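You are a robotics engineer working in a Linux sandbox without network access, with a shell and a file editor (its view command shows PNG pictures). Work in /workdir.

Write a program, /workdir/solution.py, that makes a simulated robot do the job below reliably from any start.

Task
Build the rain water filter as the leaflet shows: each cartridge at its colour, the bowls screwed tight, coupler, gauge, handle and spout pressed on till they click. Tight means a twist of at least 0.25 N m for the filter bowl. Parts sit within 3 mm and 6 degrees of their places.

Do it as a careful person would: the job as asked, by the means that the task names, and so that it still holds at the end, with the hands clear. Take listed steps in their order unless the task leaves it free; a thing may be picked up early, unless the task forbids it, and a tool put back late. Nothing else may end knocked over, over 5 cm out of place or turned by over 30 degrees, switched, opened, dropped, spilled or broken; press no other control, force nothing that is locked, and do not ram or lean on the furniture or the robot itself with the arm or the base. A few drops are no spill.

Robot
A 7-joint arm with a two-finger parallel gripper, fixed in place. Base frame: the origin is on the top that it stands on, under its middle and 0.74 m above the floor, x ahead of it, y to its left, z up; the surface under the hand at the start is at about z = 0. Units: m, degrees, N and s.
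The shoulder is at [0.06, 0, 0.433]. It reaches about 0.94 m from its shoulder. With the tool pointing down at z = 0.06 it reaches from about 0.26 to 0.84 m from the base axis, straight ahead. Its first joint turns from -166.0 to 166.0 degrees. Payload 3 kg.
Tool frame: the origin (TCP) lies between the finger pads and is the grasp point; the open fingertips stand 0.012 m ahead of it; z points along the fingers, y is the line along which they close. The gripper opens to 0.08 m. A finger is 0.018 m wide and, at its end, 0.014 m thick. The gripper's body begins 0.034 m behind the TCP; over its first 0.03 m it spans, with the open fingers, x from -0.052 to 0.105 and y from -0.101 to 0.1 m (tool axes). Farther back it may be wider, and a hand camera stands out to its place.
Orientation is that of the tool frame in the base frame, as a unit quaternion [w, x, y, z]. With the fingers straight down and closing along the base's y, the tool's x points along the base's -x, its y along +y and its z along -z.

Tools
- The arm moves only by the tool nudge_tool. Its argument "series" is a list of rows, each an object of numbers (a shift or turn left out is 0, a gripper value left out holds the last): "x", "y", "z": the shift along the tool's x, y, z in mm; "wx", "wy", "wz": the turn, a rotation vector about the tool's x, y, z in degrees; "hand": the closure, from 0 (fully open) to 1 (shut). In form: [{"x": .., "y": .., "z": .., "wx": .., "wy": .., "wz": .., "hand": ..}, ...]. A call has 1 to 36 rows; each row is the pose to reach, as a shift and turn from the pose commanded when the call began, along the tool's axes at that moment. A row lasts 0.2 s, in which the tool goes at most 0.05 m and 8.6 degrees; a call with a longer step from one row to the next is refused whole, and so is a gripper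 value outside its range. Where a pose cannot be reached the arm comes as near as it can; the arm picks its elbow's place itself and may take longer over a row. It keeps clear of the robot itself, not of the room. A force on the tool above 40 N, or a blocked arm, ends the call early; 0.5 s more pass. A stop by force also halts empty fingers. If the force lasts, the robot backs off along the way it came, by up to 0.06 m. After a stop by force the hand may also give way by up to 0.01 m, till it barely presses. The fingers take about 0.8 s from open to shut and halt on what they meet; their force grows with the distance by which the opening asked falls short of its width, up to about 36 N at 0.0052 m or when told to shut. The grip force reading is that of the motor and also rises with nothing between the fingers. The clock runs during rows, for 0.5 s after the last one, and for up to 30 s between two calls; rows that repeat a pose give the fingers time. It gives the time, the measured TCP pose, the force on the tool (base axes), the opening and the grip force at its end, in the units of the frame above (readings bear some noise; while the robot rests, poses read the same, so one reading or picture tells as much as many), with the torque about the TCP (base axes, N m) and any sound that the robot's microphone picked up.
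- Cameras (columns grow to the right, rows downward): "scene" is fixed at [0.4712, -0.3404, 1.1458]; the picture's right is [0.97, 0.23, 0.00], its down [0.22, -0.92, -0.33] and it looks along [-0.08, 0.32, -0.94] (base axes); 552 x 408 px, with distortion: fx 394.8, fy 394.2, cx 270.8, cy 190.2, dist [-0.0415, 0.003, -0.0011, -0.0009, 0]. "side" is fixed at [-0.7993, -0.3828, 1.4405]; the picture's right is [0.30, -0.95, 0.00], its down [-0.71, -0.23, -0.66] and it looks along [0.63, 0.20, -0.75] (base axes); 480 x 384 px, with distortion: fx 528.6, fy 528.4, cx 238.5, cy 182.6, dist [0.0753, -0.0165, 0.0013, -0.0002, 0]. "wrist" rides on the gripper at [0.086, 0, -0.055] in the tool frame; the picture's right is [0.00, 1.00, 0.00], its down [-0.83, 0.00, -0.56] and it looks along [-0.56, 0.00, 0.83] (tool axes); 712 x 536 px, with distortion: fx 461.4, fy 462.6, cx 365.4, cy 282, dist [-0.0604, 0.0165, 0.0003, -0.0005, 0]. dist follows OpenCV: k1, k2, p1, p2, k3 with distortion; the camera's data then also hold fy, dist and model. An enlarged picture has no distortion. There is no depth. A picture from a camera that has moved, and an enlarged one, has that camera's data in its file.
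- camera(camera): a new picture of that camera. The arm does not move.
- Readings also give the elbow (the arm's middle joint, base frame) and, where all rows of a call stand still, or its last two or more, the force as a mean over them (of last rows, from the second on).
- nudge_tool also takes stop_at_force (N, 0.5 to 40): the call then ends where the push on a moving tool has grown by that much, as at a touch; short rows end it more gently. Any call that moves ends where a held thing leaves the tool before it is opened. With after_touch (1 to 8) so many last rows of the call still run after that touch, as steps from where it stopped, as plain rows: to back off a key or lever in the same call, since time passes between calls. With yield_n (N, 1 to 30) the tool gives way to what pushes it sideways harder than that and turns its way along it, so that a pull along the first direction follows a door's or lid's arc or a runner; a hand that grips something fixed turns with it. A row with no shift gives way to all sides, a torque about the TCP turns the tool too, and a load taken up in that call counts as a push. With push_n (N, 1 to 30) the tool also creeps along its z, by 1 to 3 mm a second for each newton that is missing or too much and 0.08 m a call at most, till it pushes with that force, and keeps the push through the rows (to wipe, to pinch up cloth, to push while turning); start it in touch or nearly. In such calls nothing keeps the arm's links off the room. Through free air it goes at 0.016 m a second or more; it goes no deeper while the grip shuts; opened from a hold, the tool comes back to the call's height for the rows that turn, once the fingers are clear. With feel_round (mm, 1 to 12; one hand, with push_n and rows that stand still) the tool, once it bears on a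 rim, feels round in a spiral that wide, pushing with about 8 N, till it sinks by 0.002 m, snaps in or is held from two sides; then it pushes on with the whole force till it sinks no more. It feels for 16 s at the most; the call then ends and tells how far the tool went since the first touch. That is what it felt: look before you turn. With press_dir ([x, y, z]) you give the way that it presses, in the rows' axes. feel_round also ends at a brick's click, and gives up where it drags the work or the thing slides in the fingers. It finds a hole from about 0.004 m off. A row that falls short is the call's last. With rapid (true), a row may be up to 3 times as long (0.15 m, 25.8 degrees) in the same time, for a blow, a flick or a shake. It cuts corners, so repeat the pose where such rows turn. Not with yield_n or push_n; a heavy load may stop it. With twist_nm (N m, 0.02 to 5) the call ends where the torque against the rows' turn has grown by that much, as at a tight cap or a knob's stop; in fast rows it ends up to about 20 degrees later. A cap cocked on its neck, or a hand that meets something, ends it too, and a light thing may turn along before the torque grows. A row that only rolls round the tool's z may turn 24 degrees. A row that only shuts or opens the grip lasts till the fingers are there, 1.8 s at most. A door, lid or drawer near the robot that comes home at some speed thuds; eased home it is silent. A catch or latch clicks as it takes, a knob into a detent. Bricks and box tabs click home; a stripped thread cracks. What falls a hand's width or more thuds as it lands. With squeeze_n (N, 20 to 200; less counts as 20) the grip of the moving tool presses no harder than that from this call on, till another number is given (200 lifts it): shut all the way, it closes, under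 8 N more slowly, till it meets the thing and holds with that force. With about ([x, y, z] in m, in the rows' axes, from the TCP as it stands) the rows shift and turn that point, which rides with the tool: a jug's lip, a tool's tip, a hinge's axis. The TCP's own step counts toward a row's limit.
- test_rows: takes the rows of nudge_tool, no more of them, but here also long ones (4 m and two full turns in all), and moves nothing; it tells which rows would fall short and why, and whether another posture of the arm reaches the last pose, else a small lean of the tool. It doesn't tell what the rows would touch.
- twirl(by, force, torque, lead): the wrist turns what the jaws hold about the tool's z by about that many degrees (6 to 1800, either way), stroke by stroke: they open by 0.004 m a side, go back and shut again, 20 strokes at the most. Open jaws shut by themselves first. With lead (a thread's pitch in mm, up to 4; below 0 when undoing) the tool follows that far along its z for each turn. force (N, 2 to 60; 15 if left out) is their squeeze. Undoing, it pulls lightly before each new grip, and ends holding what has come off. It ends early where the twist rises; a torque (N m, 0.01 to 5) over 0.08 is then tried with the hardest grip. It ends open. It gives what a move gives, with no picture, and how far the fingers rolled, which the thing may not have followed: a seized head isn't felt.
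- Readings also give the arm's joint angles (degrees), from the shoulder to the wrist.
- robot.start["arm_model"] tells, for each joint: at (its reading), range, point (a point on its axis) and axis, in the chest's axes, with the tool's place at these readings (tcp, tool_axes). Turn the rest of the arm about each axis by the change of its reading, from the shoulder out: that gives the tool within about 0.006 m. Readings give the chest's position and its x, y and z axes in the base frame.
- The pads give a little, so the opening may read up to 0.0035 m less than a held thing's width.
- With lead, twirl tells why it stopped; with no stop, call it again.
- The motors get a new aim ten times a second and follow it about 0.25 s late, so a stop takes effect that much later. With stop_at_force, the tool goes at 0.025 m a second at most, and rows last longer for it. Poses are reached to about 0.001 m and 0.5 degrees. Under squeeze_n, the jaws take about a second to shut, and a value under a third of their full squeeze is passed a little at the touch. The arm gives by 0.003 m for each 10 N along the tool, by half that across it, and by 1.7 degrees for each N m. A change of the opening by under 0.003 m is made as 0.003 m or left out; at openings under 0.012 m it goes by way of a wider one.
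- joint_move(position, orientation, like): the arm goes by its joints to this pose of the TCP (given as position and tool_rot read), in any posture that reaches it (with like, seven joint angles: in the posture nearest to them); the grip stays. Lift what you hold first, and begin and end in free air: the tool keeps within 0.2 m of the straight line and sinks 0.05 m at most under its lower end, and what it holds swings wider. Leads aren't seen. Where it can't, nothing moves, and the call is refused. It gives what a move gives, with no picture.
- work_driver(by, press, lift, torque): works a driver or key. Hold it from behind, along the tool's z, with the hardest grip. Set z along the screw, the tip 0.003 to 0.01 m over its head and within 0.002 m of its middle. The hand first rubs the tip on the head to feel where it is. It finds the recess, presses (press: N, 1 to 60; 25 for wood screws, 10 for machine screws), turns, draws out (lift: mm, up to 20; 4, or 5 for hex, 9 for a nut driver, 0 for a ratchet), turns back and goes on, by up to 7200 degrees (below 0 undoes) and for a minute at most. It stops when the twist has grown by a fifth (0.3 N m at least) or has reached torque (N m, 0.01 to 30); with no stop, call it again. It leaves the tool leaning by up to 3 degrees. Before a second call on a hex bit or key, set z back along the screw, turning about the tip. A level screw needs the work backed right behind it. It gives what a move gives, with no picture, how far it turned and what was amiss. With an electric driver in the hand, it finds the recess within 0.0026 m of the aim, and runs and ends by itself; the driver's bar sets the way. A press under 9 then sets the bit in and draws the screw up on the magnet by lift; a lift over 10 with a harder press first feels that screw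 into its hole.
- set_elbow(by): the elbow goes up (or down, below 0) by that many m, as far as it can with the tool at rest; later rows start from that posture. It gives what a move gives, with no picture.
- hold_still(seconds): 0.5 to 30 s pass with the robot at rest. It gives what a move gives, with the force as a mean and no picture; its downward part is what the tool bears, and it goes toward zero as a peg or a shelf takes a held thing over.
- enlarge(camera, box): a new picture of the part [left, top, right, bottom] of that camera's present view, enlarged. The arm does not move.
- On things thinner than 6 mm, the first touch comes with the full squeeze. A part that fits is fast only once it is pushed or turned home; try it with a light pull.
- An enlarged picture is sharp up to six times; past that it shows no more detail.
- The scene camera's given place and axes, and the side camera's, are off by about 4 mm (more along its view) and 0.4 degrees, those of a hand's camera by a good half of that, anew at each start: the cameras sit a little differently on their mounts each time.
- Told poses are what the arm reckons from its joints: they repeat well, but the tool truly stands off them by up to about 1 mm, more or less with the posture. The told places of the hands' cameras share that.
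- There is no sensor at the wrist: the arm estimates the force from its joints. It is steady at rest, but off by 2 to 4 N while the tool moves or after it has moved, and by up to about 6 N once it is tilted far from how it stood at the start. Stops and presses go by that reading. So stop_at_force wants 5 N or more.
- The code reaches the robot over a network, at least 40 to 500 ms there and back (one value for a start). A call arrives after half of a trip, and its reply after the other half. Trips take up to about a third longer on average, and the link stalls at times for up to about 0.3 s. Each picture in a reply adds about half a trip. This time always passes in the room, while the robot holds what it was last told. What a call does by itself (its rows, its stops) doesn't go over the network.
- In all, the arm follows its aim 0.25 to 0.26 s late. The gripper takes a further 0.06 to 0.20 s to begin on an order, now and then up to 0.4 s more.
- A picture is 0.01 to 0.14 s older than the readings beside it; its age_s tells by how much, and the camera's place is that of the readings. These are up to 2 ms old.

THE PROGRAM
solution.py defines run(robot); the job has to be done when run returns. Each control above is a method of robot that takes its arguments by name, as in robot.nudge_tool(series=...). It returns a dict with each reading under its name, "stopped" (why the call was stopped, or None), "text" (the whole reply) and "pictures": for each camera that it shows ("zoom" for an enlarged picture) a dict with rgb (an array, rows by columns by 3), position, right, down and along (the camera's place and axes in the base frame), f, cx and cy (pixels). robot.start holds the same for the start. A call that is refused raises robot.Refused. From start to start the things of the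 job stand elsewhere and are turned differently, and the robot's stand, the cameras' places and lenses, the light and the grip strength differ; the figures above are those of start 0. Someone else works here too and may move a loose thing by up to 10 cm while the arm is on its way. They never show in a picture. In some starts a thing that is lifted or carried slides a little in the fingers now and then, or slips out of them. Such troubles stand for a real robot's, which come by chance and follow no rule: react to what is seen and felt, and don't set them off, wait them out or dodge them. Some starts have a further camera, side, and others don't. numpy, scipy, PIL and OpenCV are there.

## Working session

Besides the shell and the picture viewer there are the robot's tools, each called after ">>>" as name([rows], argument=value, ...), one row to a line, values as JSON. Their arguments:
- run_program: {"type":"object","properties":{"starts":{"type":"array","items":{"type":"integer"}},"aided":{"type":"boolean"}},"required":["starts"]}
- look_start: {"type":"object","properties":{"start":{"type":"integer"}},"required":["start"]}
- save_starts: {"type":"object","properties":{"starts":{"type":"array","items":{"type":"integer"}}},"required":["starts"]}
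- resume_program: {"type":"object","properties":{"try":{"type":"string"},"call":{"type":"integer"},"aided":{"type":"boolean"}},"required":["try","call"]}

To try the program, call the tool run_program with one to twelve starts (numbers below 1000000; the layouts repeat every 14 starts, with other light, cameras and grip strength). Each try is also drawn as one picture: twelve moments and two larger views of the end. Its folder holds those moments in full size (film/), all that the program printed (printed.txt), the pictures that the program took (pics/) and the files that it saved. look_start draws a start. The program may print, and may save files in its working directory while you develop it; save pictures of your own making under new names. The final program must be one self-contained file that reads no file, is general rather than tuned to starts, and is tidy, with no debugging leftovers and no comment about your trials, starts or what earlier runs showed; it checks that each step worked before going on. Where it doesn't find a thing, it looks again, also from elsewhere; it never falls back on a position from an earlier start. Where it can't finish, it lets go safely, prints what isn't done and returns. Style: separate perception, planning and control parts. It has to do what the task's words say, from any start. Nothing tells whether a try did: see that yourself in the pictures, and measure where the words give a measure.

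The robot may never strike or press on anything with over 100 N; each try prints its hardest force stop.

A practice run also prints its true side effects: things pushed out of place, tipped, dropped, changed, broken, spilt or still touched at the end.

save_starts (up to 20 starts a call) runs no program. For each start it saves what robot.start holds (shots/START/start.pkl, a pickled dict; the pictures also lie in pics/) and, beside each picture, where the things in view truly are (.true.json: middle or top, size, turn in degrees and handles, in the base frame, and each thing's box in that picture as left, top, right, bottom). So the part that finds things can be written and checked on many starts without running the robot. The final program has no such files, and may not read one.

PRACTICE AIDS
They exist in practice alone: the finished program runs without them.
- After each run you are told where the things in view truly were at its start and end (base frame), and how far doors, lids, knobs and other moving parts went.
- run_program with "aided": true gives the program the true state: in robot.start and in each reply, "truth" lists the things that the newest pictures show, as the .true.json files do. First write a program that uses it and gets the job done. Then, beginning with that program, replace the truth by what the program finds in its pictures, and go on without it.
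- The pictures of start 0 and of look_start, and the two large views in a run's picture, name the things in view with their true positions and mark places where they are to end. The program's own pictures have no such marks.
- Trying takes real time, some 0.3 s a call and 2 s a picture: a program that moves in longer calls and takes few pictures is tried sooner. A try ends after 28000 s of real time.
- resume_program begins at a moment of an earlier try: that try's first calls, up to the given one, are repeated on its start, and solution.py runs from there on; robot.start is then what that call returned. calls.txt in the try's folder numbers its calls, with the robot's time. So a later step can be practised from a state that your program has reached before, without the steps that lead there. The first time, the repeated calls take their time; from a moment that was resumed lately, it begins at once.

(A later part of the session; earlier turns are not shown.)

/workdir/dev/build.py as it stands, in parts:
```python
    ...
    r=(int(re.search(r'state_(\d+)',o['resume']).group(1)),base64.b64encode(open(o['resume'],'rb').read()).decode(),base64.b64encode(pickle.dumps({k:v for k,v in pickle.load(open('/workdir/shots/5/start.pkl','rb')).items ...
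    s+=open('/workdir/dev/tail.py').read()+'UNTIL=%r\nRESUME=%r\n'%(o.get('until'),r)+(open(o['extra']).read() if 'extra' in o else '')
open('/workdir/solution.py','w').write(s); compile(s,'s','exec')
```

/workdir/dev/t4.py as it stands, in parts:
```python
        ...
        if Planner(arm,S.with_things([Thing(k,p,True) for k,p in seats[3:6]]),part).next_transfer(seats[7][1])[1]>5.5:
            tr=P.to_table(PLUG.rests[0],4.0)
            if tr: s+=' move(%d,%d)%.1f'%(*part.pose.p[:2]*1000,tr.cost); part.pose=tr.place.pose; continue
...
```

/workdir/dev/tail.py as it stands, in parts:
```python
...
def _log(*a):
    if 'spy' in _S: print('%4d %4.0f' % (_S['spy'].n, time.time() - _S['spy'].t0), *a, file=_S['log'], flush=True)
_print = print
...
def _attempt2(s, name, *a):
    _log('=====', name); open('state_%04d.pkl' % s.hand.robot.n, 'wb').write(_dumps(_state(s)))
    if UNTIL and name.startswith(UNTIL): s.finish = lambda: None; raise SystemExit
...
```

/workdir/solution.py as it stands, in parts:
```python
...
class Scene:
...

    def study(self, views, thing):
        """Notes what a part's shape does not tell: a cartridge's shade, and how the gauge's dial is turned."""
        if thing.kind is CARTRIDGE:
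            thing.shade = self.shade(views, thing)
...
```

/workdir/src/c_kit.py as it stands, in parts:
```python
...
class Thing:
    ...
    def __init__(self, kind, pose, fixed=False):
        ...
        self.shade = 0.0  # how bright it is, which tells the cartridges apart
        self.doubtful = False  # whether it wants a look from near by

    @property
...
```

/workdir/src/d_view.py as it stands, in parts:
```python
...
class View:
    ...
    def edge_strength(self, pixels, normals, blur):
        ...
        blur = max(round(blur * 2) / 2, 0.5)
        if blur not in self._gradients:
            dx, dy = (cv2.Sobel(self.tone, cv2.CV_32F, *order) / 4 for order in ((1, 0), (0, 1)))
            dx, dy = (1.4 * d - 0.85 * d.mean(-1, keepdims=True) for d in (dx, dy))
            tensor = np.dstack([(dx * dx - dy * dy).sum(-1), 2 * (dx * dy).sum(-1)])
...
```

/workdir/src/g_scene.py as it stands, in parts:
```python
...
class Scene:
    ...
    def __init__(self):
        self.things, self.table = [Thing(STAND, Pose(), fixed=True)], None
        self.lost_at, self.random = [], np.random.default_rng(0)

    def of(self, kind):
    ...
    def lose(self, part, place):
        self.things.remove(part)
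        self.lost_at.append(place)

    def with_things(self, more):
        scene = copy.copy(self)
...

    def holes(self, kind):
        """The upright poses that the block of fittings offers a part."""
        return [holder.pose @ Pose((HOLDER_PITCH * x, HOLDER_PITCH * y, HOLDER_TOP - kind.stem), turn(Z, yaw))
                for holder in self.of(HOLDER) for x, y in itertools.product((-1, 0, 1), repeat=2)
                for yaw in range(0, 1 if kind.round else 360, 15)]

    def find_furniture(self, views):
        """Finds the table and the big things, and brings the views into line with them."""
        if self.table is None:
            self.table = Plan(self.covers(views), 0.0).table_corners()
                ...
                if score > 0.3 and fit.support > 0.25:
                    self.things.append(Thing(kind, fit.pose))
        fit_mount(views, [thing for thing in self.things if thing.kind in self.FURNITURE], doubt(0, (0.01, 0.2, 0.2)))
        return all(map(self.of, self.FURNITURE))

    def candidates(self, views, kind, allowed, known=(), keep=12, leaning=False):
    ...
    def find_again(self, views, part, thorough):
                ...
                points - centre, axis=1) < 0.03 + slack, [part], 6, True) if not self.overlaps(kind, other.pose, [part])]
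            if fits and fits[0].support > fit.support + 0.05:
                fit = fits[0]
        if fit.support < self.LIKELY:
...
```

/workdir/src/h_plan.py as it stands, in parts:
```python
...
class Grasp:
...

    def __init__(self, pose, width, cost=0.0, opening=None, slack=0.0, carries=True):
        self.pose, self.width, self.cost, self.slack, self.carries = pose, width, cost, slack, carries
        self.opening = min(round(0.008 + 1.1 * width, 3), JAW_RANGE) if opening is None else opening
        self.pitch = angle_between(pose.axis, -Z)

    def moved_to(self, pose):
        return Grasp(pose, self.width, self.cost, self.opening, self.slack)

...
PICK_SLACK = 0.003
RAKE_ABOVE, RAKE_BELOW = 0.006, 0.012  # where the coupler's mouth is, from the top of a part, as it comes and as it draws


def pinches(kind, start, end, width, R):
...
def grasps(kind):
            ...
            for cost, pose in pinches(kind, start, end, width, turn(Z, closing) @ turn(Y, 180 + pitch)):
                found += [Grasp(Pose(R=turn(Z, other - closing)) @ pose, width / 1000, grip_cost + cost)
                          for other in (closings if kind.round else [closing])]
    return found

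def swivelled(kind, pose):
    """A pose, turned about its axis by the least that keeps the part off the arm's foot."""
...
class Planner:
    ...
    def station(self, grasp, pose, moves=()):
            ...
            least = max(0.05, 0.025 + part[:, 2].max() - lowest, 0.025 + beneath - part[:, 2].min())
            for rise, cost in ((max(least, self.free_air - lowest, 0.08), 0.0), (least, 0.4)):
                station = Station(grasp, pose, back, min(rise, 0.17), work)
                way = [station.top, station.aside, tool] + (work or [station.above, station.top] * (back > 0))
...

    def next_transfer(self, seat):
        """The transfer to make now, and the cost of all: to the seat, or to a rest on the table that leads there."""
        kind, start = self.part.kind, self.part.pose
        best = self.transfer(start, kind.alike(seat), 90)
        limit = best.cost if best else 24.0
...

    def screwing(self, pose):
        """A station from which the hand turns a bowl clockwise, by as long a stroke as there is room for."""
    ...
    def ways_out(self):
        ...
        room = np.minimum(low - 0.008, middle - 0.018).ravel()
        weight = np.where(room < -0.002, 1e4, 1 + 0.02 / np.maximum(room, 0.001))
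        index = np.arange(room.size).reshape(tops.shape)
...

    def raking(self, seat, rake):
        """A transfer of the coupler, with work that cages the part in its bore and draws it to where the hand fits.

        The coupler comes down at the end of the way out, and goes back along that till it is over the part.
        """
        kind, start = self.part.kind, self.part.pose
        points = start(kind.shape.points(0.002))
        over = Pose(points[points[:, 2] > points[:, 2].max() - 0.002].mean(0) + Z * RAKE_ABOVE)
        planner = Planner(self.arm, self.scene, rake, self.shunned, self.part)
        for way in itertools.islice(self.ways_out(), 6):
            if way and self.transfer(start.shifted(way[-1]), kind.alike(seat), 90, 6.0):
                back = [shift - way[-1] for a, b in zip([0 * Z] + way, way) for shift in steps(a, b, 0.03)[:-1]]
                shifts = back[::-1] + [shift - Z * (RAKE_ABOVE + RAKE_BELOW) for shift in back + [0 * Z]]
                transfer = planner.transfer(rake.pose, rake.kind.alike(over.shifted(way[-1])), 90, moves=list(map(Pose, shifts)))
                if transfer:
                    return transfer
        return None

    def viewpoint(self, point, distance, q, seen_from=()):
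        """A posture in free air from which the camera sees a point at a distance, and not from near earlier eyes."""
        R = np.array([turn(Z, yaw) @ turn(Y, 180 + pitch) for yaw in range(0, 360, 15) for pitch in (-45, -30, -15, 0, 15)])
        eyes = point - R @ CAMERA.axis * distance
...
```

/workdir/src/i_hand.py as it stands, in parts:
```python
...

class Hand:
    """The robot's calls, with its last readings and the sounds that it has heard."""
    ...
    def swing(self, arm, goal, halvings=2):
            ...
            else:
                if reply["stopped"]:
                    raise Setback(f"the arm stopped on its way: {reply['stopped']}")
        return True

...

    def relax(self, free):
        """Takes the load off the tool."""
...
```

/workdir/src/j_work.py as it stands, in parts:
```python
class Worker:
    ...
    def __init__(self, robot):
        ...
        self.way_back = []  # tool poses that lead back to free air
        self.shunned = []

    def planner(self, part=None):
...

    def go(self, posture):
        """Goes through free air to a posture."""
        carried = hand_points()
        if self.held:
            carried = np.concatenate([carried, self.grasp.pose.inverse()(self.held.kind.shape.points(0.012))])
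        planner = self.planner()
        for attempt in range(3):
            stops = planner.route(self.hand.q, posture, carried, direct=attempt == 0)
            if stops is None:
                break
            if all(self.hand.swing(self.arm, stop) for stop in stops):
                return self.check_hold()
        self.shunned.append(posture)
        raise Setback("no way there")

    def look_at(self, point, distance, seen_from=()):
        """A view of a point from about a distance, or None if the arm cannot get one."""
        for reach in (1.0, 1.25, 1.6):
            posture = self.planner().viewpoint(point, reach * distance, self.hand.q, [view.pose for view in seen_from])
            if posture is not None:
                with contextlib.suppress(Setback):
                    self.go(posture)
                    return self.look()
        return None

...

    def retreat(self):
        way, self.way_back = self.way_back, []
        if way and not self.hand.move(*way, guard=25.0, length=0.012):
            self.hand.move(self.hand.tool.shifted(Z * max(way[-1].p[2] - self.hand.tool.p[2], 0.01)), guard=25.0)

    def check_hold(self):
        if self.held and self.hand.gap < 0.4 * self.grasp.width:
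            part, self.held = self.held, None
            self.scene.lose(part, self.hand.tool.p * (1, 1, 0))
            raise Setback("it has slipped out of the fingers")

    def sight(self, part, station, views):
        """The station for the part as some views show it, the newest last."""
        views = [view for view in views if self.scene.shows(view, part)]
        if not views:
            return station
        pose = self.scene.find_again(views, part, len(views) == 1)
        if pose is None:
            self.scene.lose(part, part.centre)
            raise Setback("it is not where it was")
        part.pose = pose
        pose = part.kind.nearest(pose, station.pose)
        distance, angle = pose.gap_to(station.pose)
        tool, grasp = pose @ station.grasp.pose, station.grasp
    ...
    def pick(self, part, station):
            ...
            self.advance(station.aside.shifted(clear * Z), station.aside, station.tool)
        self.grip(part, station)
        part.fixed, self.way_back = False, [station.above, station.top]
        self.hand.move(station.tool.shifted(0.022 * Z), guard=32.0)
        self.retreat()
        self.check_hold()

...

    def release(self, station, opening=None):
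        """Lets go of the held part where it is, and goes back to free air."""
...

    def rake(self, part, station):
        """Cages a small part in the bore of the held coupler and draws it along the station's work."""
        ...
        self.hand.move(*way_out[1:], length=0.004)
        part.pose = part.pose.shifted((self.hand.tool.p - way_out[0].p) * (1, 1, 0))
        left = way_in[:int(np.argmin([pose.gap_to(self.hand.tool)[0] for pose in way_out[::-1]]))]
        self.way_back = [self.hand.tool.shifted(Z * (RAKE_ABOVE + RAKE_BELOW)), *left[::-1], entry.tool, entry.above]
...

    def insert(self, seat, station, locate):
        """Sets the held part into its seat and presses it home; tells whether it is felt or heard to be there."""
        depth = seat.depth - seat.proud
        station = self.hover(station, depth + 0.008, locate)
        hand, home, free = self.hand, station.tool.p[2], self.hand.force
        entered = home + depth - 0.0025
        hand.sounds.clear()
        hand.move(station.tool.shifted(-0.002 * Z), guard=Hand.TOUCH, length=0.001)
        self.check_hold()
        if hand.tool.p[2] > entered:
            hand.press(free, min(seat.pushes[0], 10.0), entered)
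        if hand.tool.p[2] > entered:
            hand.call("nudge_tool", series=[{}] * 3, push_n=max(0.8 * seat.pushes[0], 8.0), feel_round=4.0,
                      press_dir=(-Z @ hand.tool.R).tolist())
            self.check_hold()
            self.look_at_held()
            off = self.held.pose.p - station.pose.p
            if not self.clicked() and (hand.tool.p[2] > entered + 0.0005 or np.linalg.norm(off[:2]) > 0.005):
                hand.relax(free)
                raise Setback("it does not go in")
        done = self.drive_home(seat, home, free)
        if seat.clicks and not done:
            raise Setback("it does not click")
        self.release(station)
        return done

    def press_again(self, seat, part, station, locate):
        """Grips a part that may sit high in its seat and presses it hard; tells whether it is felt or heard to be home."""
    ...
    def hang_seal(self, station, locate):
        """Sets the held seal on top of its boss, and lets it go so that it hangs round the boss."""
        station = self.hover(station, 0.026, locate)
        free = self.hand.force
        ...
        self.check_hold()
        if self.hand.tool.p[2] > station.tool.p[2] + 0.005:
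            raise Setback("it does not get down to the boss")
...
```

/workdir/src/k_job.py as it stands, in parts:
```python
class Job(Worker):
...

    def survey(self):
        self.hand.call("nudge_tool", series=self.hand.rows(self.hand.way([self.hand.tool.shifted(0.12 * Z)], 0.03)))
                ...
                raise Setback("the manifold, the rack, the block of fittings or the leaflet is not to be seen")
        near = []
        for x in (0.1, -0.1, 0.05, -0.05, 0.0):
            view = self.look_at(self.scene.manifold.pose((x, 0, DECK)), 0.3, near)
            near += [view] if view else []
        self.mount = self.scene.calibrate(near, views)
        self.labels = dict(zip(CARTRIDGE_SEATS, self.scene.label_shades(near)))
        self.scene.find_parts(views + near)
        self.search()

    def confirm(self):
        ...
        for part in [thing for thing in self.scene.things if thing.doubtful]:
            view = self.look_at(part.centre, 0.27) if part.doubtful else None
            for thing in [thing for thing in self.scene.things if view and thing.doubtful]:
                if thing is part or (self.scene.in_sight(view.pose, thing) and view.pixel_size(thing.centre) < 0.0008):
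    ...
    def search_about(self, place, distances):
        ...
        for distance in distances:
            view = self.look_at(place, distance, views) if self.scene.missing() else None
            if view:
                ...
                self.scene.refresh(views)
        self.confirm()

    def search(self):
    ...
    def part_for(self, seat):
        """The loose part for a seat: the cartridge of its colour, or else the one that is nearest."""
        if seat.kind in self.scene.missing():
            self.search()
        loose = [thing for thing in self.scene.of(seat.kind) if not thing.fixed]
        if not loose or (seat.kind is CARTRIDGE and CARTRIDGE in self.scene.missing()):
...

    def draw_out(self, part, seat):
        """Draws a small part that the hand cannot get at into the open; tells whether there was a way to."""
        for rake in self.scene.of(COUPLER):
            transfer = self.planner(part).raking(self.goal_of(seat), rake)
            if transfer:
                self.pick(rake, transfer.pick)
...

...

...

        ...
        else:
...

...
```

```bash
cd /workdir; sed -n '/===== plug 3/,/===== plug 2/p' runs/036_start45/log.txt | cut -c1-150; grep -h "height_at\|press" runs/036_start{43,45,48,49,52,53,54}/log.txt | awk '/press/{p=$5" "$NF} /height_at/{printf "%s %s (%s) | ", $4,$5,p}' | tr '|' '\n' | sort | grep -v "seal\|bowl" | awk '{k=$1; s[k]=s[k]" "$2$3"/"$4} END{for(k in s) print k, s[k]}'
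```

```text
 303  723 ===== plug 3
 309  735 enter cost 2.5 tilt 15 w 35 pitch 15 p [ 238. -138.   21.] q [ -39.   21.  -11.  148. -157.  -27. -177.]
 310  736 find_again plug [ 237.2 -135.5    0.4] d [-0.4  0.3  0.6] tilt 0
 312  740 find_again plug [ 237.5 -135.4    0.1] d [ 0.3  0.  -0.3] tilt 0
 314  744 shut gap 33.8 force 28.9
 324  763 enter cost 4.8 tilt 15 w 35 pitch 15 p [217.  27. 159.] q [ -14.    7.   40.  161.  160.  -30. -181.]
 325  764 fit_held plug 0.74 d [-0.2  0.2  0. ] [-0.1  0.4 -0. ]
 325  764 correction cartridge [ 0.87  0.94 -0.82] [-0.19 -0.07 -0.  ]
 327  768 fit_held plug 0.75 d [-0.1 -0.  -0.1] [-0.2 -0.  -0.1]
 327  768 correction cartridge [ 0.86  0.92 -1.02] [-0.2 -0.1 -0. ]
 329  772 nudge_tool STOP stopped in row 17: the force on the tool changed by as much as was ask None F [-0.2, 1.0, 3.9] p [0.2182, 0.0279, 0.1637]
 334  780 press limit 30.0 load [ 0.9  0.8 30.8] over floor 8.7
 335  781 nudge_tool STOP stopped in row 3: the force on the tool passed its limit at 43 N (the  None F [-0.2, 2.9, 8.1] p [0.2181, 0.0277, 0.1621]
 339  787 press limit 36.0 load [ 1.7  1.8 36.5] over floor 8.6
 343  794 correction manifold [-0.05  0.48 -0.19] [-0.1   0.01  0.04]
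 343  794 height_at plug 2.6
 348  801 enter cost 2.7 tilt 60 w 35 pitch 60 p [223.  29. 157.] q [   9.   -5.   12.  159.   -8.   85. -185.]
 349  802 correction cartridge [0. 0. 0.] [0. 0. 0.]
 351  806 shut gap 35.9 force 28.9
 362  823 press limit 36.0 load [ 2.7  2.3 34.5] over floor 1.0
 367  832 correction manifold [0. 0. 0.] [0. 0. 0.]
 367  832 height_at plug 1.0
 367  832 ===== plug 2
gauge  0.3(30.0/6.9) 0.4(30.0/6.9) 0.6(30.0/6.4) 0.8(30.0/6.8)
  /
strainer  -0.0(30.0/4.3) 0.0(30.0/4.8) 0.1(30.0/5.1) 0.6(30.0/5.6)
coupler  -0.0(30.0/6.2) 0.4(30.0/6.6) 0.5(30.0/6.2) 0.9(30.0/6.1)
cartridge  -0.0(12.0/5.6) -0.2(12.0/5.9) -0.4(12.0/5.3) -0.9(12.0/5.4) -1.1(12.0/5.2) -1.5(12.0/6.0) -1.6(12.0/5.9) -2.2(12.0/4.5) -2.3(12.0/4.7) -2.3(12.0/5.4) -2.6(12.0/4.3) -2.7(12.0/4.9) -2.9(12.0/4.8) -3.0(12.0/4.1) -3.9(12.0/4.1) 0.3(12.0/6.2) 0.4(12.0/3.0) 0.6(12.0/5.2) 0.7(12.0/6.3) 1.2(12.0/6.3) 1.4(12.0/6.3)
spout  0.7(30.0/7.1) 2.2(30.0/6.5) 2.7(30.0/8.5)
plug  -0.1(30.0/5.3) -0.9(30.0/3.2) -0.9(30.0/3.5) -1.4(30.0/5.5) -1.9(30.0/3.8) 0.0(36.0/9.0) 0.2(30.0/5.3) 0.2(30.0/5.8) 0.2(30.0/6.3) 0.2(30.0/6.9) 0.3(30.0/3.9) 0.3(36.0/8.7) 0.4(30.0/7.4) 0.8(30.0/7.1) 1.0(30.0/7.5) 1.0(36.0/1.0) 1.2(30.0/5.4) 1.5(30.0/6.0) 1.7(30.0/6.1) 1.8(30.0/5.0) 2.6(36.0/8.6)
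handle  -0.3(30.0/7.7) -1.4(30.0/8.7) -1.5(30.0/8.0)
```

```bash
cd /workdir
cat > /tmp/e.py <<'E'
exec(open('/workdir/dev/ed.py').read())
# ---- perception
sub('d','''        if blur not in self._gradients:
''','''        if blur not in self._gradients:
            self._gradients = dict(list(self._gradients.items())[-2:])
''')
between('g','    def holes(self, kind):','    def find_furniture','''    def holes(self, kind):
        """The upright poses that the block of fittings and the manifold offer a part."""
        places = [holder.pose @ Pose((HOLDER_PITCH * x, HOLDER_PITCH * y, HOLDER_TOP - kind.stem))
                  for holder in self.of(HOLDER) for x, y in itertools.product((-1, 0, 1), repeat=2)]
        places += [(self.manifold.pose @ seat.pose).shifted(Z * height) for step in LEAFLET for seat in step
                   for height in steps(0, seat.depth, 0.009) if seat.kind is kind and self.manifold.fixed and self.mishaps]
        return [place @ Pose(R=turn(Z, yaw)) for place in places for yaw in range(0, 1 if kind.round else 360, 15)]

''')
sub('g','''        self.lost_at, self.random = [], np.random.default_rng(0)
''','''        self.lost_at, self.mishaps = [], 0  # where parts have been lost, and how many in all
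        self.sockets = {}  # for a kind of part, the hole in the block of fittings that it was drawn from
        self.random = np.random.default_rng(0)
''')
sub('g','''        self.lost_at.append(place)
''','''        self.lost_at.append(place)
        self.mishaps += 1
''')
sub('g','''                        self.things.append(Thing(kind, fit.pose))
                        self.things[-1].doubtful = fit.support < self.SURE + 0.05 or kind is CARTRIDGE or leaning
                        self.study(views, self.things[-1])
''','''                        part = Thing(kind, fit.pose)
                        part.doubtful = (fit.support < self.SURE + 0.05 or kind is CARTRIDGE or leaning
                                         or sum(self.shows(view, part) for view in views) < 2)
                        self.things.append(part)
                        self.study(views, part)
''')
sub('g','''            if fits and fits[0].support > fit.support + 0.05:
''','''            if fits and fits[0].support > fit.support + (0.2 if fit.support > self.PLAIN_TO_SEE else 0.05):
''')
# ---- planning
sub('h','''            for rise, cost in ((max(least, self.free_air - lowest, 0.08), 0.0), (least, 0.4)):
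                station = Station(grasp, pose, back, min(rise, 0.17), work)''','''            ample = max(least + grasp.carries * sag(self.part.kind), self.free_air - lowest, 0.08)
            for rise, cost in ((ample, 0.0), (least, 0.4)):
                station = Station(grasp, pose, back, min(rise, 0.17), work)''')
sub('h','''def swivelled(kind, pose):''','''def sag(kind):
    """How far a part may slide down in the fingers while it is carried."""
    return min(0.5 * kind.shape.size, 0.035)


def swivelled(kind, pose):''')
between('h','    def next_transfer(self, seat):','    def screwing','''    def parkings(self):
        """Sets of poses in which the part can be left: in its own hole, or resting at free spots. The upright ones come first."""
        kind, spots = self.part.kind, self.free_spots()
        if kind in self.scene.sockets:
            yield [[self.scene.sockets[kind] @ Pose(R=turn(Z, yaw)) for yaw in range(0, 360, 20)]]
        for rest in sorted(kind.rests, key=lambda rest: -rest.axis[2]):
            if spots:
                yield [self.resting(rest, spot) for spot in spots]

    def next_transfer(self, seat):
        """The transfer to make now, and the cost of all: to the seat, or to a place that leads there."""
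        kind, start = self.part.kind, self.part.pose
        best = self.transfer(start, kind.alike(seat), 90)
        limit = best.cost if best else 24.0
        for parking in self.parkings() if limit > 4.5 else ():
            gain = parking[0][0].axis[2] - start.axis[2]
            for poses in parking if limit > 4.5 and gain > -0.1 else ():
                first = self.transfer(start, poses, limit=limit - 2.5)
                if first:
                    then = self.transfer(first.place.pose, kind.alike(seat), 90)
                    cost = first.cost + 1.5 + (then.cost if then else 8.0)
                    if cost < limit and (then or gain > 0.1):
                        best, limit = first, cost
                    break
        return best, limit

    def out_of_the_way(self, limit):
        """The cheapest transfer that leaves the part at a free spot, no less upright than it is; or None."""
        rests = [rest for rest in self.part.kind.rests if rest.axis[2] > self.part.pose.axis[2] - 0.2]
        for rest, spot in itertools.product(rests, self.free_spots(1)):
            transfer = self.transfer(self.part.pose, self.resting(rest, spot), limit=limit)
            if transfer:
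                return transfer
        return None

    def put_down(self, grasp):
        """A station at which the held part can be left, as upright as may be. At worst it is left to tip over."""
        held = Pose(R=self.part.pose.R)
        held = held.shifted(-Z * held(self.part.kind.shape.points(0.003))[:, 2].min())
        for poses in itertools.chain(*self.parkings(), (self.resting(held, spot) for spot in self.free_spots())):
            station = self.reach([grasp], poses)
            if station:
                return station
        return None

''')
sub('h','''        weight = np.where(room < -0.002, 1e4, 1 + 0.02 / np.maximum(room, 0.001))''','''        weight = np.where(room < -0.005, 1e4, 1 + 0.02 / np.maximum(room, 0.001))''')
between('h','    def raking(self, seat, rake):','    def viewpoint','''    def raking(self, seat, rake):
        """A transfer of the coupler, with work that cages the part in its bore and draws it to where the hand fits.

        The coupler comes down at the end of the way out, and goes back along that till it is over the part.
        """
        kind, start = self.part.kind, self.part.pose
        points = start(kind.shape.points(0.002))
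        over = Pose(points[points[:, 2] > points[:, 2].max() - 0.002].mean(0) + Z * RAKE_ABOVE)
        for_part, for_rake = (Planner(self.arm, self.scene, one, self.shunned, other)
                              for one, other in ((self.part, rake), (rake, self.part)))
        for limit, way in itertools.product((4.5, 10.0), itertools.islice(for_part.ways_out(), 6)):
            if way and for_part.next_transfer(seat, start.shifted(way[-1]))[1] < limit:
                way = way[:-1] + [way[-1] + RAKE_PLAY * unit(way[-1] - ([0 * Z] + way)[-2])]
                back = [shift - way[-1] for a, b in zip([0 * Z] + way, way) for shift in steps(a, b, 0.03)[:-1]]
                shifts = back[::-1] + [shift - Z * (RAKE_ABOVE + RAKE_BELOW) for shift in back + [0 * Z]]
                transfer = for_rake.transfer(rake.pose, rake.kind.alike(over.shifted(way[-1])), 90, moves=list(map(Pose, shifts)))
                if transfer:
                    return transfer
        return None

''')
sub('h','''    def next_transfer(self, seat):
        """The transfer to make now, and the cost of all: to the seat, or to a place that leads there."""
        kind, start = self.part.kind, self.part.pose
''','''    def next_transfer(self, seat, start=None):
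        """The transfer to make now, and the cost of all: to the seat, or to a place that leads there."""
        kind, start = self.part.kind, start or self.part.pose
''')
sub('h','''RAKE_ABOVE, RAKE_BELOW = 0.006, 0.012  # where the coupler's mouth is, from the top of a part, as it comes and as it draws
''','''RAKE_ABOVE, RAKE_BELOW = 0.006, 0.012  # where the coupler's mouth is, from the top of a part, as it comes and as it draws
RAKE_PLAY = 0.004  # how far the part lags behind in the coupler's bore
''')
# ---- control
sub('i','''class Hand:''','''class Bump(Setback):
    """The arm has met something where the air was thought to be free."""


class Hand:''')
sub('i','''                if reply["stopped"]:
                    raise Setback(f"the arm stopped on its way: {reply['stopped']}")
''','''                if reply["stopped"]:
                    raise Bump("the arm was stopped on its way")
''')
sub('i','''    def relax(self, free):''','''    def feel_for_hole(self, push):
        """Feels round while it presses down; tells whether what it holds has sunk in or is held from two sides."""
        reply = self.call("nudge_tool", series=[{}] * 3, push_n=push, feel_round=4.0, press_dir=(-Z @ self.tool.R).tolist())
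        return "sank" in (reply["stopped"] or "")

    def relax(self, free):''')
between('j','    def go(self, posture):','    def look_at(self','''    def go(self, posture):
        """Goes through free air to a posture."""
        carried = hand_points()
        if self.held:
            points = self.grasp.pose.inverse()(self.held.kind.shape.points(0.012))
            carried = np.concatenate([carried, points, points[::2] - sag(self.held.kind) * self.hand.tool.R[2]])
        planner, arrived = self.planner(), False
        try:
            for attempt in range(3):
                stops = planner.route(self.hand.q, posture, carried, direct=attempt == 0)
                arrived = stops is not None and all(self.hand.swing(self.arm, stop) for stop in stops)
                if arrived or stops is None:
                    break
        except Bump:
            self.check_hold(True)
            self.way_back, self.surprised = [self.hand.tool.shifted(0.05 * Z)], True
            self.shunned.append(posture)
            raise
        self.check_hold()
        if not arrived:
            self.shunned.append(posture)
            raise Setback("no way there")

''')
between('j','    def retreat(self):','    def sight(','''    def retreat(self):
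        """Goes back to free air. A part that holds the hand back is let go."""
        way, start, self.way_back = self.way_back, self.hand.tool, []
        if not way or self.hand.move(*way, guard=25.0, length=0.012):
            return
        up = self.hand.tool.shifted(Z * max(way[-1].p[2] - self.hand.tool.p[2], 0.02))
        if not self.hand.move(up, guard=25.0) and self.held and self.hand.tool.p[2] < start.p[2] + 0.008:
            self.check_hold()
            self.let_go()
            self.way_back = [self.hand.tool.ahead(-0.02), up]
            self.retreat()
            raise Setback("it is held fast")

    def check_hold(self, stopped=False):
        """Makes sure that the held part is still there. After a stop the fingers get the time to close on nothing."""
        if self.held and stopped:
            self.hand.call("hold_still", seconds=1.0)
        if self.held and self.hand.gap < 0.4 * self.grasp.width:
            part, self.held = self.held, None
            self.scene.lose(part, self.hand.tool.p * (1, 1, 0))
            raise Setback("it has slipped out of the fingers")

''')
sub('j','''        self.shunned = []
''','''        self.shunned = []  # postures that have failed
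        self.surprised = False  # whether the arm has met something since the table was last surveyed
''')
sub('j','''        self.grip(part, station)
        part.fixed, self.way_back = False, [station.above, station.top]
''','''        self.grip(part, station)
        if part.kind in (GAUGE, SPOUT) and part.pose.axis[2] > 0.99 and part.pose.p[2] < self.scene.level(part.pose.p[None])[0] - 0.008:
            self.scene.sockets.setdefault(part.kind, Pose(part.pose.p))
        part.fixed, self.way_back = False, [station.above, station.top]
''')
between('j','    def release(self, station','    def rake(','''    def let_go(self, opening=None):
        part, self.held = self.held, None
        part.pose = self.hand.tool @ self.grasp.pose.inverse()
        self.hand.open_to(opening or self.grasp.opening)

    def release(self, station, opening=None):
        """Lets go of the held part where it is, and goes back to free air."""
        self.let_go(opening)
        aside = self.hand.tool.ahead(-station.back)
        self.way_back = [aside, aside.shifted(Z * station.rise)]
        self.retreat()

    def lower(self, station, height, locate):
        """Lowers the held part from a height over its goal till it touches.

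        Returns the station as corrected, the force in free air, and how far the part may have slid down unseen:
        of a bowl, the camera sees little but the sides.
        """
        unseen = (self.held.kind is BOWL) * abs(station.pose.axis[2]) * sag(BOWL)
        station = self.hover(station, height + unseen, locate)
        free = self.hand.force
        self.hand.sounds.clear()
        self.hand.move(station.tool.shifted(-0.003 * Z), guard=Hand.TOUCH, length=0.001 + unseen / 40)
        self.check_hold()
        return station, free, unseen

    def put_down(self, station):
        """Sets the held part on the table, or into its hole."""
        part, depth = self.held, max(self.scene.level(station.pose.p[None])[0] - station.pose.p[2], 0.0)
        station, free, unseen = self.lower(station, depth + 0.015, lambda views: station.pose)
        if depth > 0.008 and self.hand.tool.p[2] > station.tool.p[2] + 0.006:
            self.hand.feel_for_hole(8.0)
        self.hand.relax(free)
        if self.hand.tool.p[2] > station.tool.p[2] + 0.006 + unseen:
            self.surprised = True
            raise Setback("the place for it is taken")
        self.release(station)
        part.pose, part.doubtful = station.pose, part.kind.leans(station.pose)

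''')
sub('j','''        part.pose = part.pose.shifted((self.hand.tool.p - way_out[0].p) * (1, 1, 0))
''','''        drawn = (self.hand.tool.p - way_out[0].p) * (1, 1, 0)
        part.pose, part.doubtful = part.pose.shifted(drawn - RAKE_PLAY * unit(drawn)), True
''')
between('j','    def insert(self','    def press_again','''    def insert(self, seat, station, locate):
        """Sets the held part into its seat and presses it home; tells whether it is felt or heard to be there."""
        depth = seat.depth - seat.proud
        station, free, unseen = self.lower(station, depth + 0.008, locate)
        hand, home = self.hand, station.tool.p[2]
        entered = home + depth - 0.0025
        if hand.tool.p[2] > entered:
            hand.press(free, min(seat.pushes[0], 10.0), entered)
        if hand.tool.p[2] > entered and not self.clicked():
            sank = hand.feel_for_hole(max(0.8 * seat.pushes[0], 8.0))
            self.check_hold()
            self.look_at_held()
            off = self.held.pose.p - station.pose.p
            high = off[2] > depth + sank * unseen - 0.001 and hand.tool.p[2] > entered + 0.0005
            if not self.clicked() and (high or np.linalg.norm(off[:2]) > 0.005):
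                hand.relax(free)
                raise Setback("it does not go in")
        done = self.drive_home(seat, home, free)
        if seat.clicks and not done:
            raise Setback("it does not click")
        self.release(station)
        return done

''')
between('j','''        station = self.hover(station, 0.026, locate)''','''        if self.hand.tool.p[2] > station.tool.p[2] + 0.005:''','''        station, free, _ = self.lower(station, 0.026, locate)
''')
# ---- job
sub('k','''        self.mount = self.scene.calibrate(near, views)
''','''        for _ in range(2):
            view = self.look_at(self.scene.of(HOLDER)[0].centre, 0.33, near[5:])
            near += [view] if view else []
        self.mount = self.scene.calibrate(near, views)
''')
sub('k','''        self.confirm()
        while self.scene.lost_at:''','''        if self.surprised:
            self.surprised = False
            self.scene.refresh(self.sweep())
        self.confirm()
        while self.scene.lost_at:''')
sub('k','''        if seat.kind in self.scene.missing():
            self.search()
        loose''','''        if seat.kind in self.scene.missing() or self.surprised:
            self.search()
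        elif not self.held:
            self.confirm()
        loose''')
between('k','    def draw_out(self','    def is_home','''    def draw_out(self, part, seat):
        """Draws a small part that the hand cannot get at into the open; tells whether there was a way to."""
        for rake in [rake for rake in self.scene.of(COUPLER) if not rake.fixed and part.kind in (PLUG, STRAINER)]:
            transfer = self.planner(part).raking(self.goal_of(seat), rake)
            if transfer:
                self.pick(rake, transfer.pick)
                self.rake(part, transfer.place)
                self.set_aside()
                return True
        return False

    def move_away(self, part, limit):
        """Moves a loose part to a free spot, if that costs less than a limit; tells whether it has."""
        transfer = self.planner(part).out_of_the_way(limit)
        if transfer:
            self.pick(part, transfer.pick)
            self.put_down(transfer.place)
        return transfer is not None

    def make_room(self, part, seat):
        """Moves away a loose part that keeps the hand from another; tells whether there was one."""
        near = [other for other in self.scene.things if other.kind in PARTS and not other.fixed and other is not part
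                and np.linalg.norm(other.centre - part.centre) < 0.12 + other.kind.shape.size]
        return any(Planner(self.arm, self.scene, part, self.shunned, other).next_transfer(self.goal_of(seat))[0]
                   and self.move_away(other, 10.0)
                   for other in sorted(near, key=lambda other: np.linalg.norm(other.centre - part.centre)))

    def hemmed_in(self):
        """The small parts that would be hard to get at by the time of their turn, each with a seat; the outer ones first."""
        found = []
        for seat, before in ((PLUG_SEATS[1], CARTRIDGE_SEATS), (STRAINER_SEAT, BOWL_SEATS)):
            later = self.scene.with_things([Thing(other.kind, self.place_of(other), True) for other in before])
            found += [(part, seat) for part in self.scene.of(seat.kind)
                      if Planner(self.arm, later, part).next_transfer(self.goal_of(seat))[1] > 5.0]
        return sorted(found, key=lambda pair: -np.linalg.norm((pair[0].centre - self.arm.shoulder)[:2]))

    def clear_pockets(self):
        """Moves the parts that are hemmed in to the open table, while the manifold is still bare."""
        for _ in range(8):
            if self.held:
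                self.set_aside()
            self.search()
            found = self.hemmed_in()
            if not (any(self.move_away(part, 6.0) for part, _ in found) or any(self.draw_out(*pair) for pair in found)):
                break

    def bring(self, seat):
        """Gets the part for a seat into the fingers, by way of the table if need be; returns the station at the seat."""
        goal = self.goal_of(seat)
        for _ in range(5):
            part = self.part_for(seat)
            if self.held:
                station = self.held is part and self.planner().reach([self.grasp], part.kind.alike(goal))
                if station and station.cost < 7 and self.strikes % 4 < 3:
                    return station
                self.set_aside()
                continue
            transfer, _ = self.planner(part).next_transfer(goal)
            if transfer:
                self.pick(part, transfer.pick)
                if np.linalg.norm(transfer.place.pose.p - goal.p) < 1e-6:
                    return transfer.place
                self.put_down(transfer.place)
            elif not (self.make_room(part, seat) or self.draw_out(part, seat)):
                part.doubtful = True
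                del self.shunned[:len(self.shunned) // 2 + 1]
                raise Setback("the hand cannot get at it")
        raise Setback("it does not come upright")

''')
sub('k','''            return self.insert(seat, station, locate) and seat.kind is not BOWL
''','''            return self.insert(seat, station, locate) and seat.kind is not BOWL and (seat.clicks or not station.grasp.by_rim)
''')
sub('k','''            station = planner.reach([grasp for grasp in grasps(part.kind) if grasp.pitch < 61], part.kind.alike(part.pose))
''','''            steep, poses = [grasp for grasp in grasps(part.kind) if grasp.pitch < 61], part.kind.alike(part.pose)
            station = planner.reach([grasp for grasp in steep if not grasp.by_rim], poses) or planner.reach(steep, poses)
''')
sub('k','''    def build(self, seat):
        """Builds a part in at a seat. One that will not go home is taken out and set in anew."""
''','''    def note_seated(self):
        """Counts the loose parts that have come to sit in a seat of theirs as set in."""
        for seat, part in itertools.product(self.open_step(), self.scene.things):
            if part.kind is seat.kind and not part.fixed and part is not self.held and seat not in self.begun:
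                place = self.place_of(seat)
                pose = part.kind.nearest(part.pose, place)
                off = pose.p - place.p
                if np.linalg.norm(off[:2]) < 0.005 and abs(off[2]) < seat.depth + 0.02 and pose.axis[2] > 0.98:
                    part.pose, part.fixed, self.begun[seat] = pose, True, part

    def build(self, seat):
        """Builds a part in at a seat. One that will not go home is taken out and set in anew."""
        if seat not in self.begun and (seat.kind in self.scene.missing() or self.surprised):
            self.search()
        self.note_seated()
''')
between('k','    def next_seat(self):','        if len(step) == len(BOSS_X):','''    def open_step(self):
        """The seats that are still open in the leaflet's first step that has any."""
        step = next(step for step in LEAFLET if any(seat not in self.built for seat in step))
        return [seat for seat in step if seat not in self.built]

    def next_seat(self):
        """The seat to do now: of the bosses, those near the robot first. One with many setbacks has to wait."""
        seats = self.open_step()
''')
sub('k','''        if len(step) == len(BOSS_X):''','''        if seats[0].kind in (SEAL, CARTRIDGE, PLUG, BOWL):''')
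sub('k','''                self.attempt("putting down", self.set_aside)
''','''                self.attempt("putting down", self.set_aside)
        if self.held:
            self.attempt("letting go", self.lay_down)
''')
sub('j','''    def rake(self, part, station):''','''    def lay_down(self):
        """Lowers the held part right where the hand is, till it meets something, and lets it go."""
        start = self.hand.tool
        self.hand.move(start.shifted(-Z * start.p[2]), guard=Hand.TOUCH)
        self.let_go()
        self.way_back = [start]

    def rake(self, part, station):''')
sub('h','''        self.pitch = angle_between(pose.axis, -Z)
''','''        self.pitch = angle_between(pose.axis, -Z)
        self.by_rim = by_rim  # the fingertips may meet the seat before the part is home
''')
sub('h','''opening=None, slack=0.0, carries=True):''','''opening=None, slack=0.0, carries=True, by_rim=False):''')
sub('h','''        return Grasp(pose, self.width, self.cost, self.opening, self.slack)''','''        return Grasp(pose, self.width, self.cost, self.opening, self.slack, by_rim=self.by_rim)''')
sub('h','''                found += [Grasp(Pose(R=turn(Z, other - closing)) @ pose, width / 1000, grip_cost + cost)
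''','''                found += [Grasp(Pose(R=turn(Z, other - closing)) @ pose, width / 1000, grip_cost + cost,
                                by_rim=end[2] - start[2] < 4)
''')
sub('/workdir/dev/tail.py',"""'%4d %4.0f' % (_S['spy'].n, time.time() - _S['spy'].t0)""","""'%4d %4.0f' % (_S['spy'].n, time.time() - _S['spy'].t0)""")
sub('/workdir/dev/tail.py',"""    _log('=====', name);""","""    import resource; _log('=====', name, '[%d MB]' % (resource.getrusage(0).ru_maxrss // 1024));""")
sub('/workdir/dev/t4.py','P.to_table(PLUG.rests[0],4.0)','P.out_of_the_way(6.0)')
E
python /tmp/e.py; sed -n 1,60p src/a_geometry.py | grep -n "def unit\|def steps" -A6; grep -n "self.size\|self.bounds" src/b_solids.py
```

```text
27:def unit(v):
28-    v = np.asarray(v, float)
29-    return v / np.linalg.norm(v, axis=-1, keepdims=True)
30-
31-
32-def wrap(angle):
33-    return (angle + 180.0) % 360.0 - 180.0
41:        self.bounds = self.at + [[-self.radius, -self.radius, self.bottom],
98:        self.bounds = np.sort(np.array([low, high], float), axis=0) / 1000
100:        self.centre = self.bounds.mean(0)
101:        self.half = (self.bounds[1] - self.bounds[0]) / 2 - self.rounding
111:            lines = [steps(low, high, spacing) for low, high in self.bounds.T]
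112:            lines[axis] = self.bounds[end, axis]
140:        self.bounds = np.sort([self.start, self.end], axis=0) + [[-self.radius], [self.radius]]
162:        self.bounds = np.array([corners.min(0), corners.max(0)])
182:        self.bounds = np.array([corners.min(0), corners.max(0)])
183:        self.centre, self.corners = self.bounds.mean(0), np.array(list(itertools.product(*self.bounds.T)))
184:        self.size = np.linalg.norm(self.bounds[1] - self.centre)
```

```bash
cd /workdir; cat > /tmp/e.py <<'E'
exec(open('/workdir/dev/ed.py').read())
sub('a','return v / np.linalg.norm(v, axis=-1, keepdims=True)','return v / np.maximum(np.linalg.norm(v, axis=-1, keepdims=True), 1e-12)')
sub('j','off[2] > depth + sank * unseen - 0.001 and','off[2] > depth + sank * unseen - 0.002 and')
sub('j','''            self.shunned.append(posture)
            raise
''','''            self.shunned.append(posture)
            self.retreat()
            raise
''')
sub('j','''    def look_at(self, point, distance, seen_from=()):
        """A view of a point from about a distance, or None if the arm cannot get one."""''','''    def look_at(self, point, distance, seen_from=()):
        """A view of a point from about a distance, unlike those from some earlier camera poses; or None."""''')
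sub('j','self.hand.q, [view.pose for view in seen_from])','self.hand.q, seen_from)')
sub('k','''        near = []
        for x in (0.1, -0.1, 0.05, -0.05, 0.0):
            view = self.look_at(self.scene.manifold.pose((x, 0, DECK)), 0.3, near)
            near += [view] if view else []
        for _ in range(2):
            view = self.look_at(self.scene.of(HOLDER)[0].centre, 0.33, near[5:])
            near += [view] if view else []
''','''        near = self.views_of([self.scene.manifold.pose((x, 0, DECK)) for x in (0.1, -0.1, 0.05, -0.05, 0.0)], 0.3)
        near += self.views_of([self.scene.of(HOLDER)[0].centre] * 2, 0.33)
''')
sub('k','''    def survey(self):''','''    def views_of(self, points, distance):
        """Views of some points, each from another side."""
        views = []
        for point in points:
            view = self.look_at(point, distance, [view.pose for view in views])
            views += [view] if view else []
        return views

    def survey(self):''')
sub('k','''            view = self.look_at(part.centre, 0.27) if part.doubtful else None
''','''            view = self.look_at(part.centre, 0.27, part.seen_from[-3:]) if part.doubtful else None
            part.seen_from += [view.pose] if view else []
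''')
sub('k','self.look_at(place, distance, views) if','self.look_at(place, distance, [view.pose for view in views]) if')
sub('k','self.look_at(place(part.kind.shape.centre), 0.22, views) if attempt','self.look_at(part.centre, 0.22, [view.pose for view in views]) if attempt')
sub('c','''        self.doubtful = False  # whether it wants a look from near by
''','''        self.doubtful, self.seen_from = False, []  # whether it wants a look from near by, and whence it has had one
''')
between('k','    def clear_pockets(self):','    def bring(','''    def clear_pockets(self):
        """Moves the parts that are hemmed in to the open table, while the manifold is still bare."""
        moved = []
        for _ in range(8):
            if self.held:
                self.set_aside()
            self.search()
            found = [(part, seat) for part, seat in self.hemmed_in() if part not in moved]
            part = next((part for part, _ in found if self.move_away(part, 6.0)), None)
            moved.append(part)
            if part is None and not any(self.draw_out(*pair) for pair in found):
                break

''')
E
python /tmp/e.py; (OMP_NUM_THREADS=1 python dev/t4.py 6 0 8 > /tmp/o0 2>&1 & OMP_NUM_THREADS=1 python dev/t4.py 12 2 4 > /tmp/o1 2>&1; wait); cat /tmp/o0 /tmp/o1
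```

```text
6  rake(181,-69)w293.9(30)>[  47. -115.][3s] rake(190,40){3}w293.6(30)>[63. 75.][2s] sea:0.1{3}+0.5(0) sea:0.1+0.7(15) sea:1.5+0.9(30) car:0.1 car:0.5(15>15){3} car:0.9(30>30) plu:2.2 plu:5.2 plu:2.7(30>30) bow:2.2(30>60)+1.5(0)/150 bow:3.0(30>60)+2.1(0)/150 bow:1.0(15>15):2.4(15>75){3}+4.2(0)/105 str:6.4(5>60){3} cou:1.2(30>30){3} gau:1.8{3}{5}:1.0{3} spo:3.9(60>60)[15s]{3} han:3.6(45>45) 57s
0  rake(172,25)w155.3(60)>[83. 87.][2s] sea:0.1+0.4(0) sea:0.1+0.6(15) sea:1.5+0.9(30) car:0.0 car:0.4(15>15) car:1.4(30>30) plu:2.1 plu:0.9(15>15) plu:1.6(30>30) bow:0.2+1.5(0)/150 bow:3.0(0>90)+2.1(0)/150 bow:4.2(33>60)+4.3(0)/105 str:1.1(15>15) cou:1.5(30>30) gau:4.4(15>15){3}{3}:0.5{3} spo:4.2(60>60){3} han:3.6(45>45) 33s
8  rake(187,6)w154.7(60)>[ 55. 127.][2s] sea:0.1+0.4(0) sea:0.1+0.7(15) sea:1.5+0.9(30) car:0.0 car:0.5(15>15) car:1.0(30>30) plu:2.5 plu:2.5(30>30) plu:1.9(30>30) bow:2.3(15>75)+1.5(0)/150 bow:2.6(45>45){3}+2.1(0)/150 bow:3.4(15>90)+4.3(0)/105 str:0.6 cou:1.5(30>30){3} gau:1.8{3}{3}:0.6{3} spo:4.2(60>60) han:3.7(45>45) 31s
12  rake(168,-72)w155.7(60)>[ 71. -63.][2s] sea:0.1+0.4(0) sea:0.1+0.7(15) sea:1.5+0.9(30) car:0.1 car:0.5(15>15) car:0.9(30>30) plu:2.2 plu:1.8(30>30) plu:5.5(15>15){3} bow:2.2(15>75){4}+1.3(0)/105 bow:2.5(45>45)+2.1(0)/150 bow:4.7(33>75)+4.3(0)/105 str:0.9{3} cou:1.5(30>30){3}{3} gau:3.2(15>15){3}{3}:1.0{3} spo:3.9(60>60)[15s]{4}{3} han:3.6(45>45) 51s
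2  rake(141,-165)w292.1(45)>[95.  1.][3s] sea:1.8+0.8(30) sea:2.7{3}{3}+2.0(0) sea:2.8+2.5(15) car:0.7(30>30) car:1.6(45>45) car:2.3(45>45){4} plu:1.5(30>30){4} plu:3.8(30>30) plu:4.8(75>75)[4s] bow:2.4(15>75)+3.7(30)/105 bow:2.8(30>60)+7.3(15)/45 bow:2.4(15>75)+7.7(15)/45 str:0.8 cou:1.3(30>30){3} gau:3.7(15>15){3}{5} spo:3.8(45>45){3} han:3.4(45>45){3} 54s
4  move(239,68)4.0 rake(181,27)w294.6(30)>[71. 91.][3s] sea:0.2{3}+0.5(0) sea:0.1+0.7(15) sea:1.6+0.9(30) car:0.1 car:0.5(15>15){3} car:1.1(30>30) plu:2.4 plu:1.4(15>15) plu:1.5(30>30) bow:0.3+1.5(0)/150 bow:3.1(45>45)+2.1(0)/150 bow:4.5(15>90)+4.3(0)/105 str:0.8 cou:1.3(15>15){3} gau:4.2{3}{4} spo:3.8(60>60) han:3.5(45>45) 34s
```

```bash
cd /workdir; cat > /tmp/e.py <<'E'
exec(open('/workdir/dev/ed.py').read())
between('j','''        if part.kind in (GAUGE, SPOUT) and part.pose.axis[2]''','''        part.fixed, self.way_back''','''        self.scene.note_socket(part)
''')
sub('g','''    def study(self, views, thing):
        """Notes what a part's shape does not tell: a cartridge's shade, and how the gauge's dial is turned."""
''','''    def note_socket(self, part):
        """Remembers the hole in which the gauge or the spout stands: they do not stand well anywhere else."""
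        if part.kind in (GAUGE, SPOUT) and part.pose.axis[2] > 0.99 and part.pose.p[2] < HOLDER_TOP - 0.008:
            if self.level(part.pose.p[None])[0] == HOLDER_TOP:
                self.sockets[part.kind] = Pose(part.pose.p)

    def study(self, views, thing):
        """Notes what a part's shape does not tell: a cartridge's shade, and how the gauge's dial is turned."""
        self.note_socket(thing)
''')
sub('g',"# for a kind of part, the hole in the block of fittings that it was drawn from","# for a kind of part, its hole in the block of fittings")
E
python /tmp/e.py; python dev/build.py dev; python -m pyflakes solution.py 2>/dev/null | head
```

```text
(no output)
```

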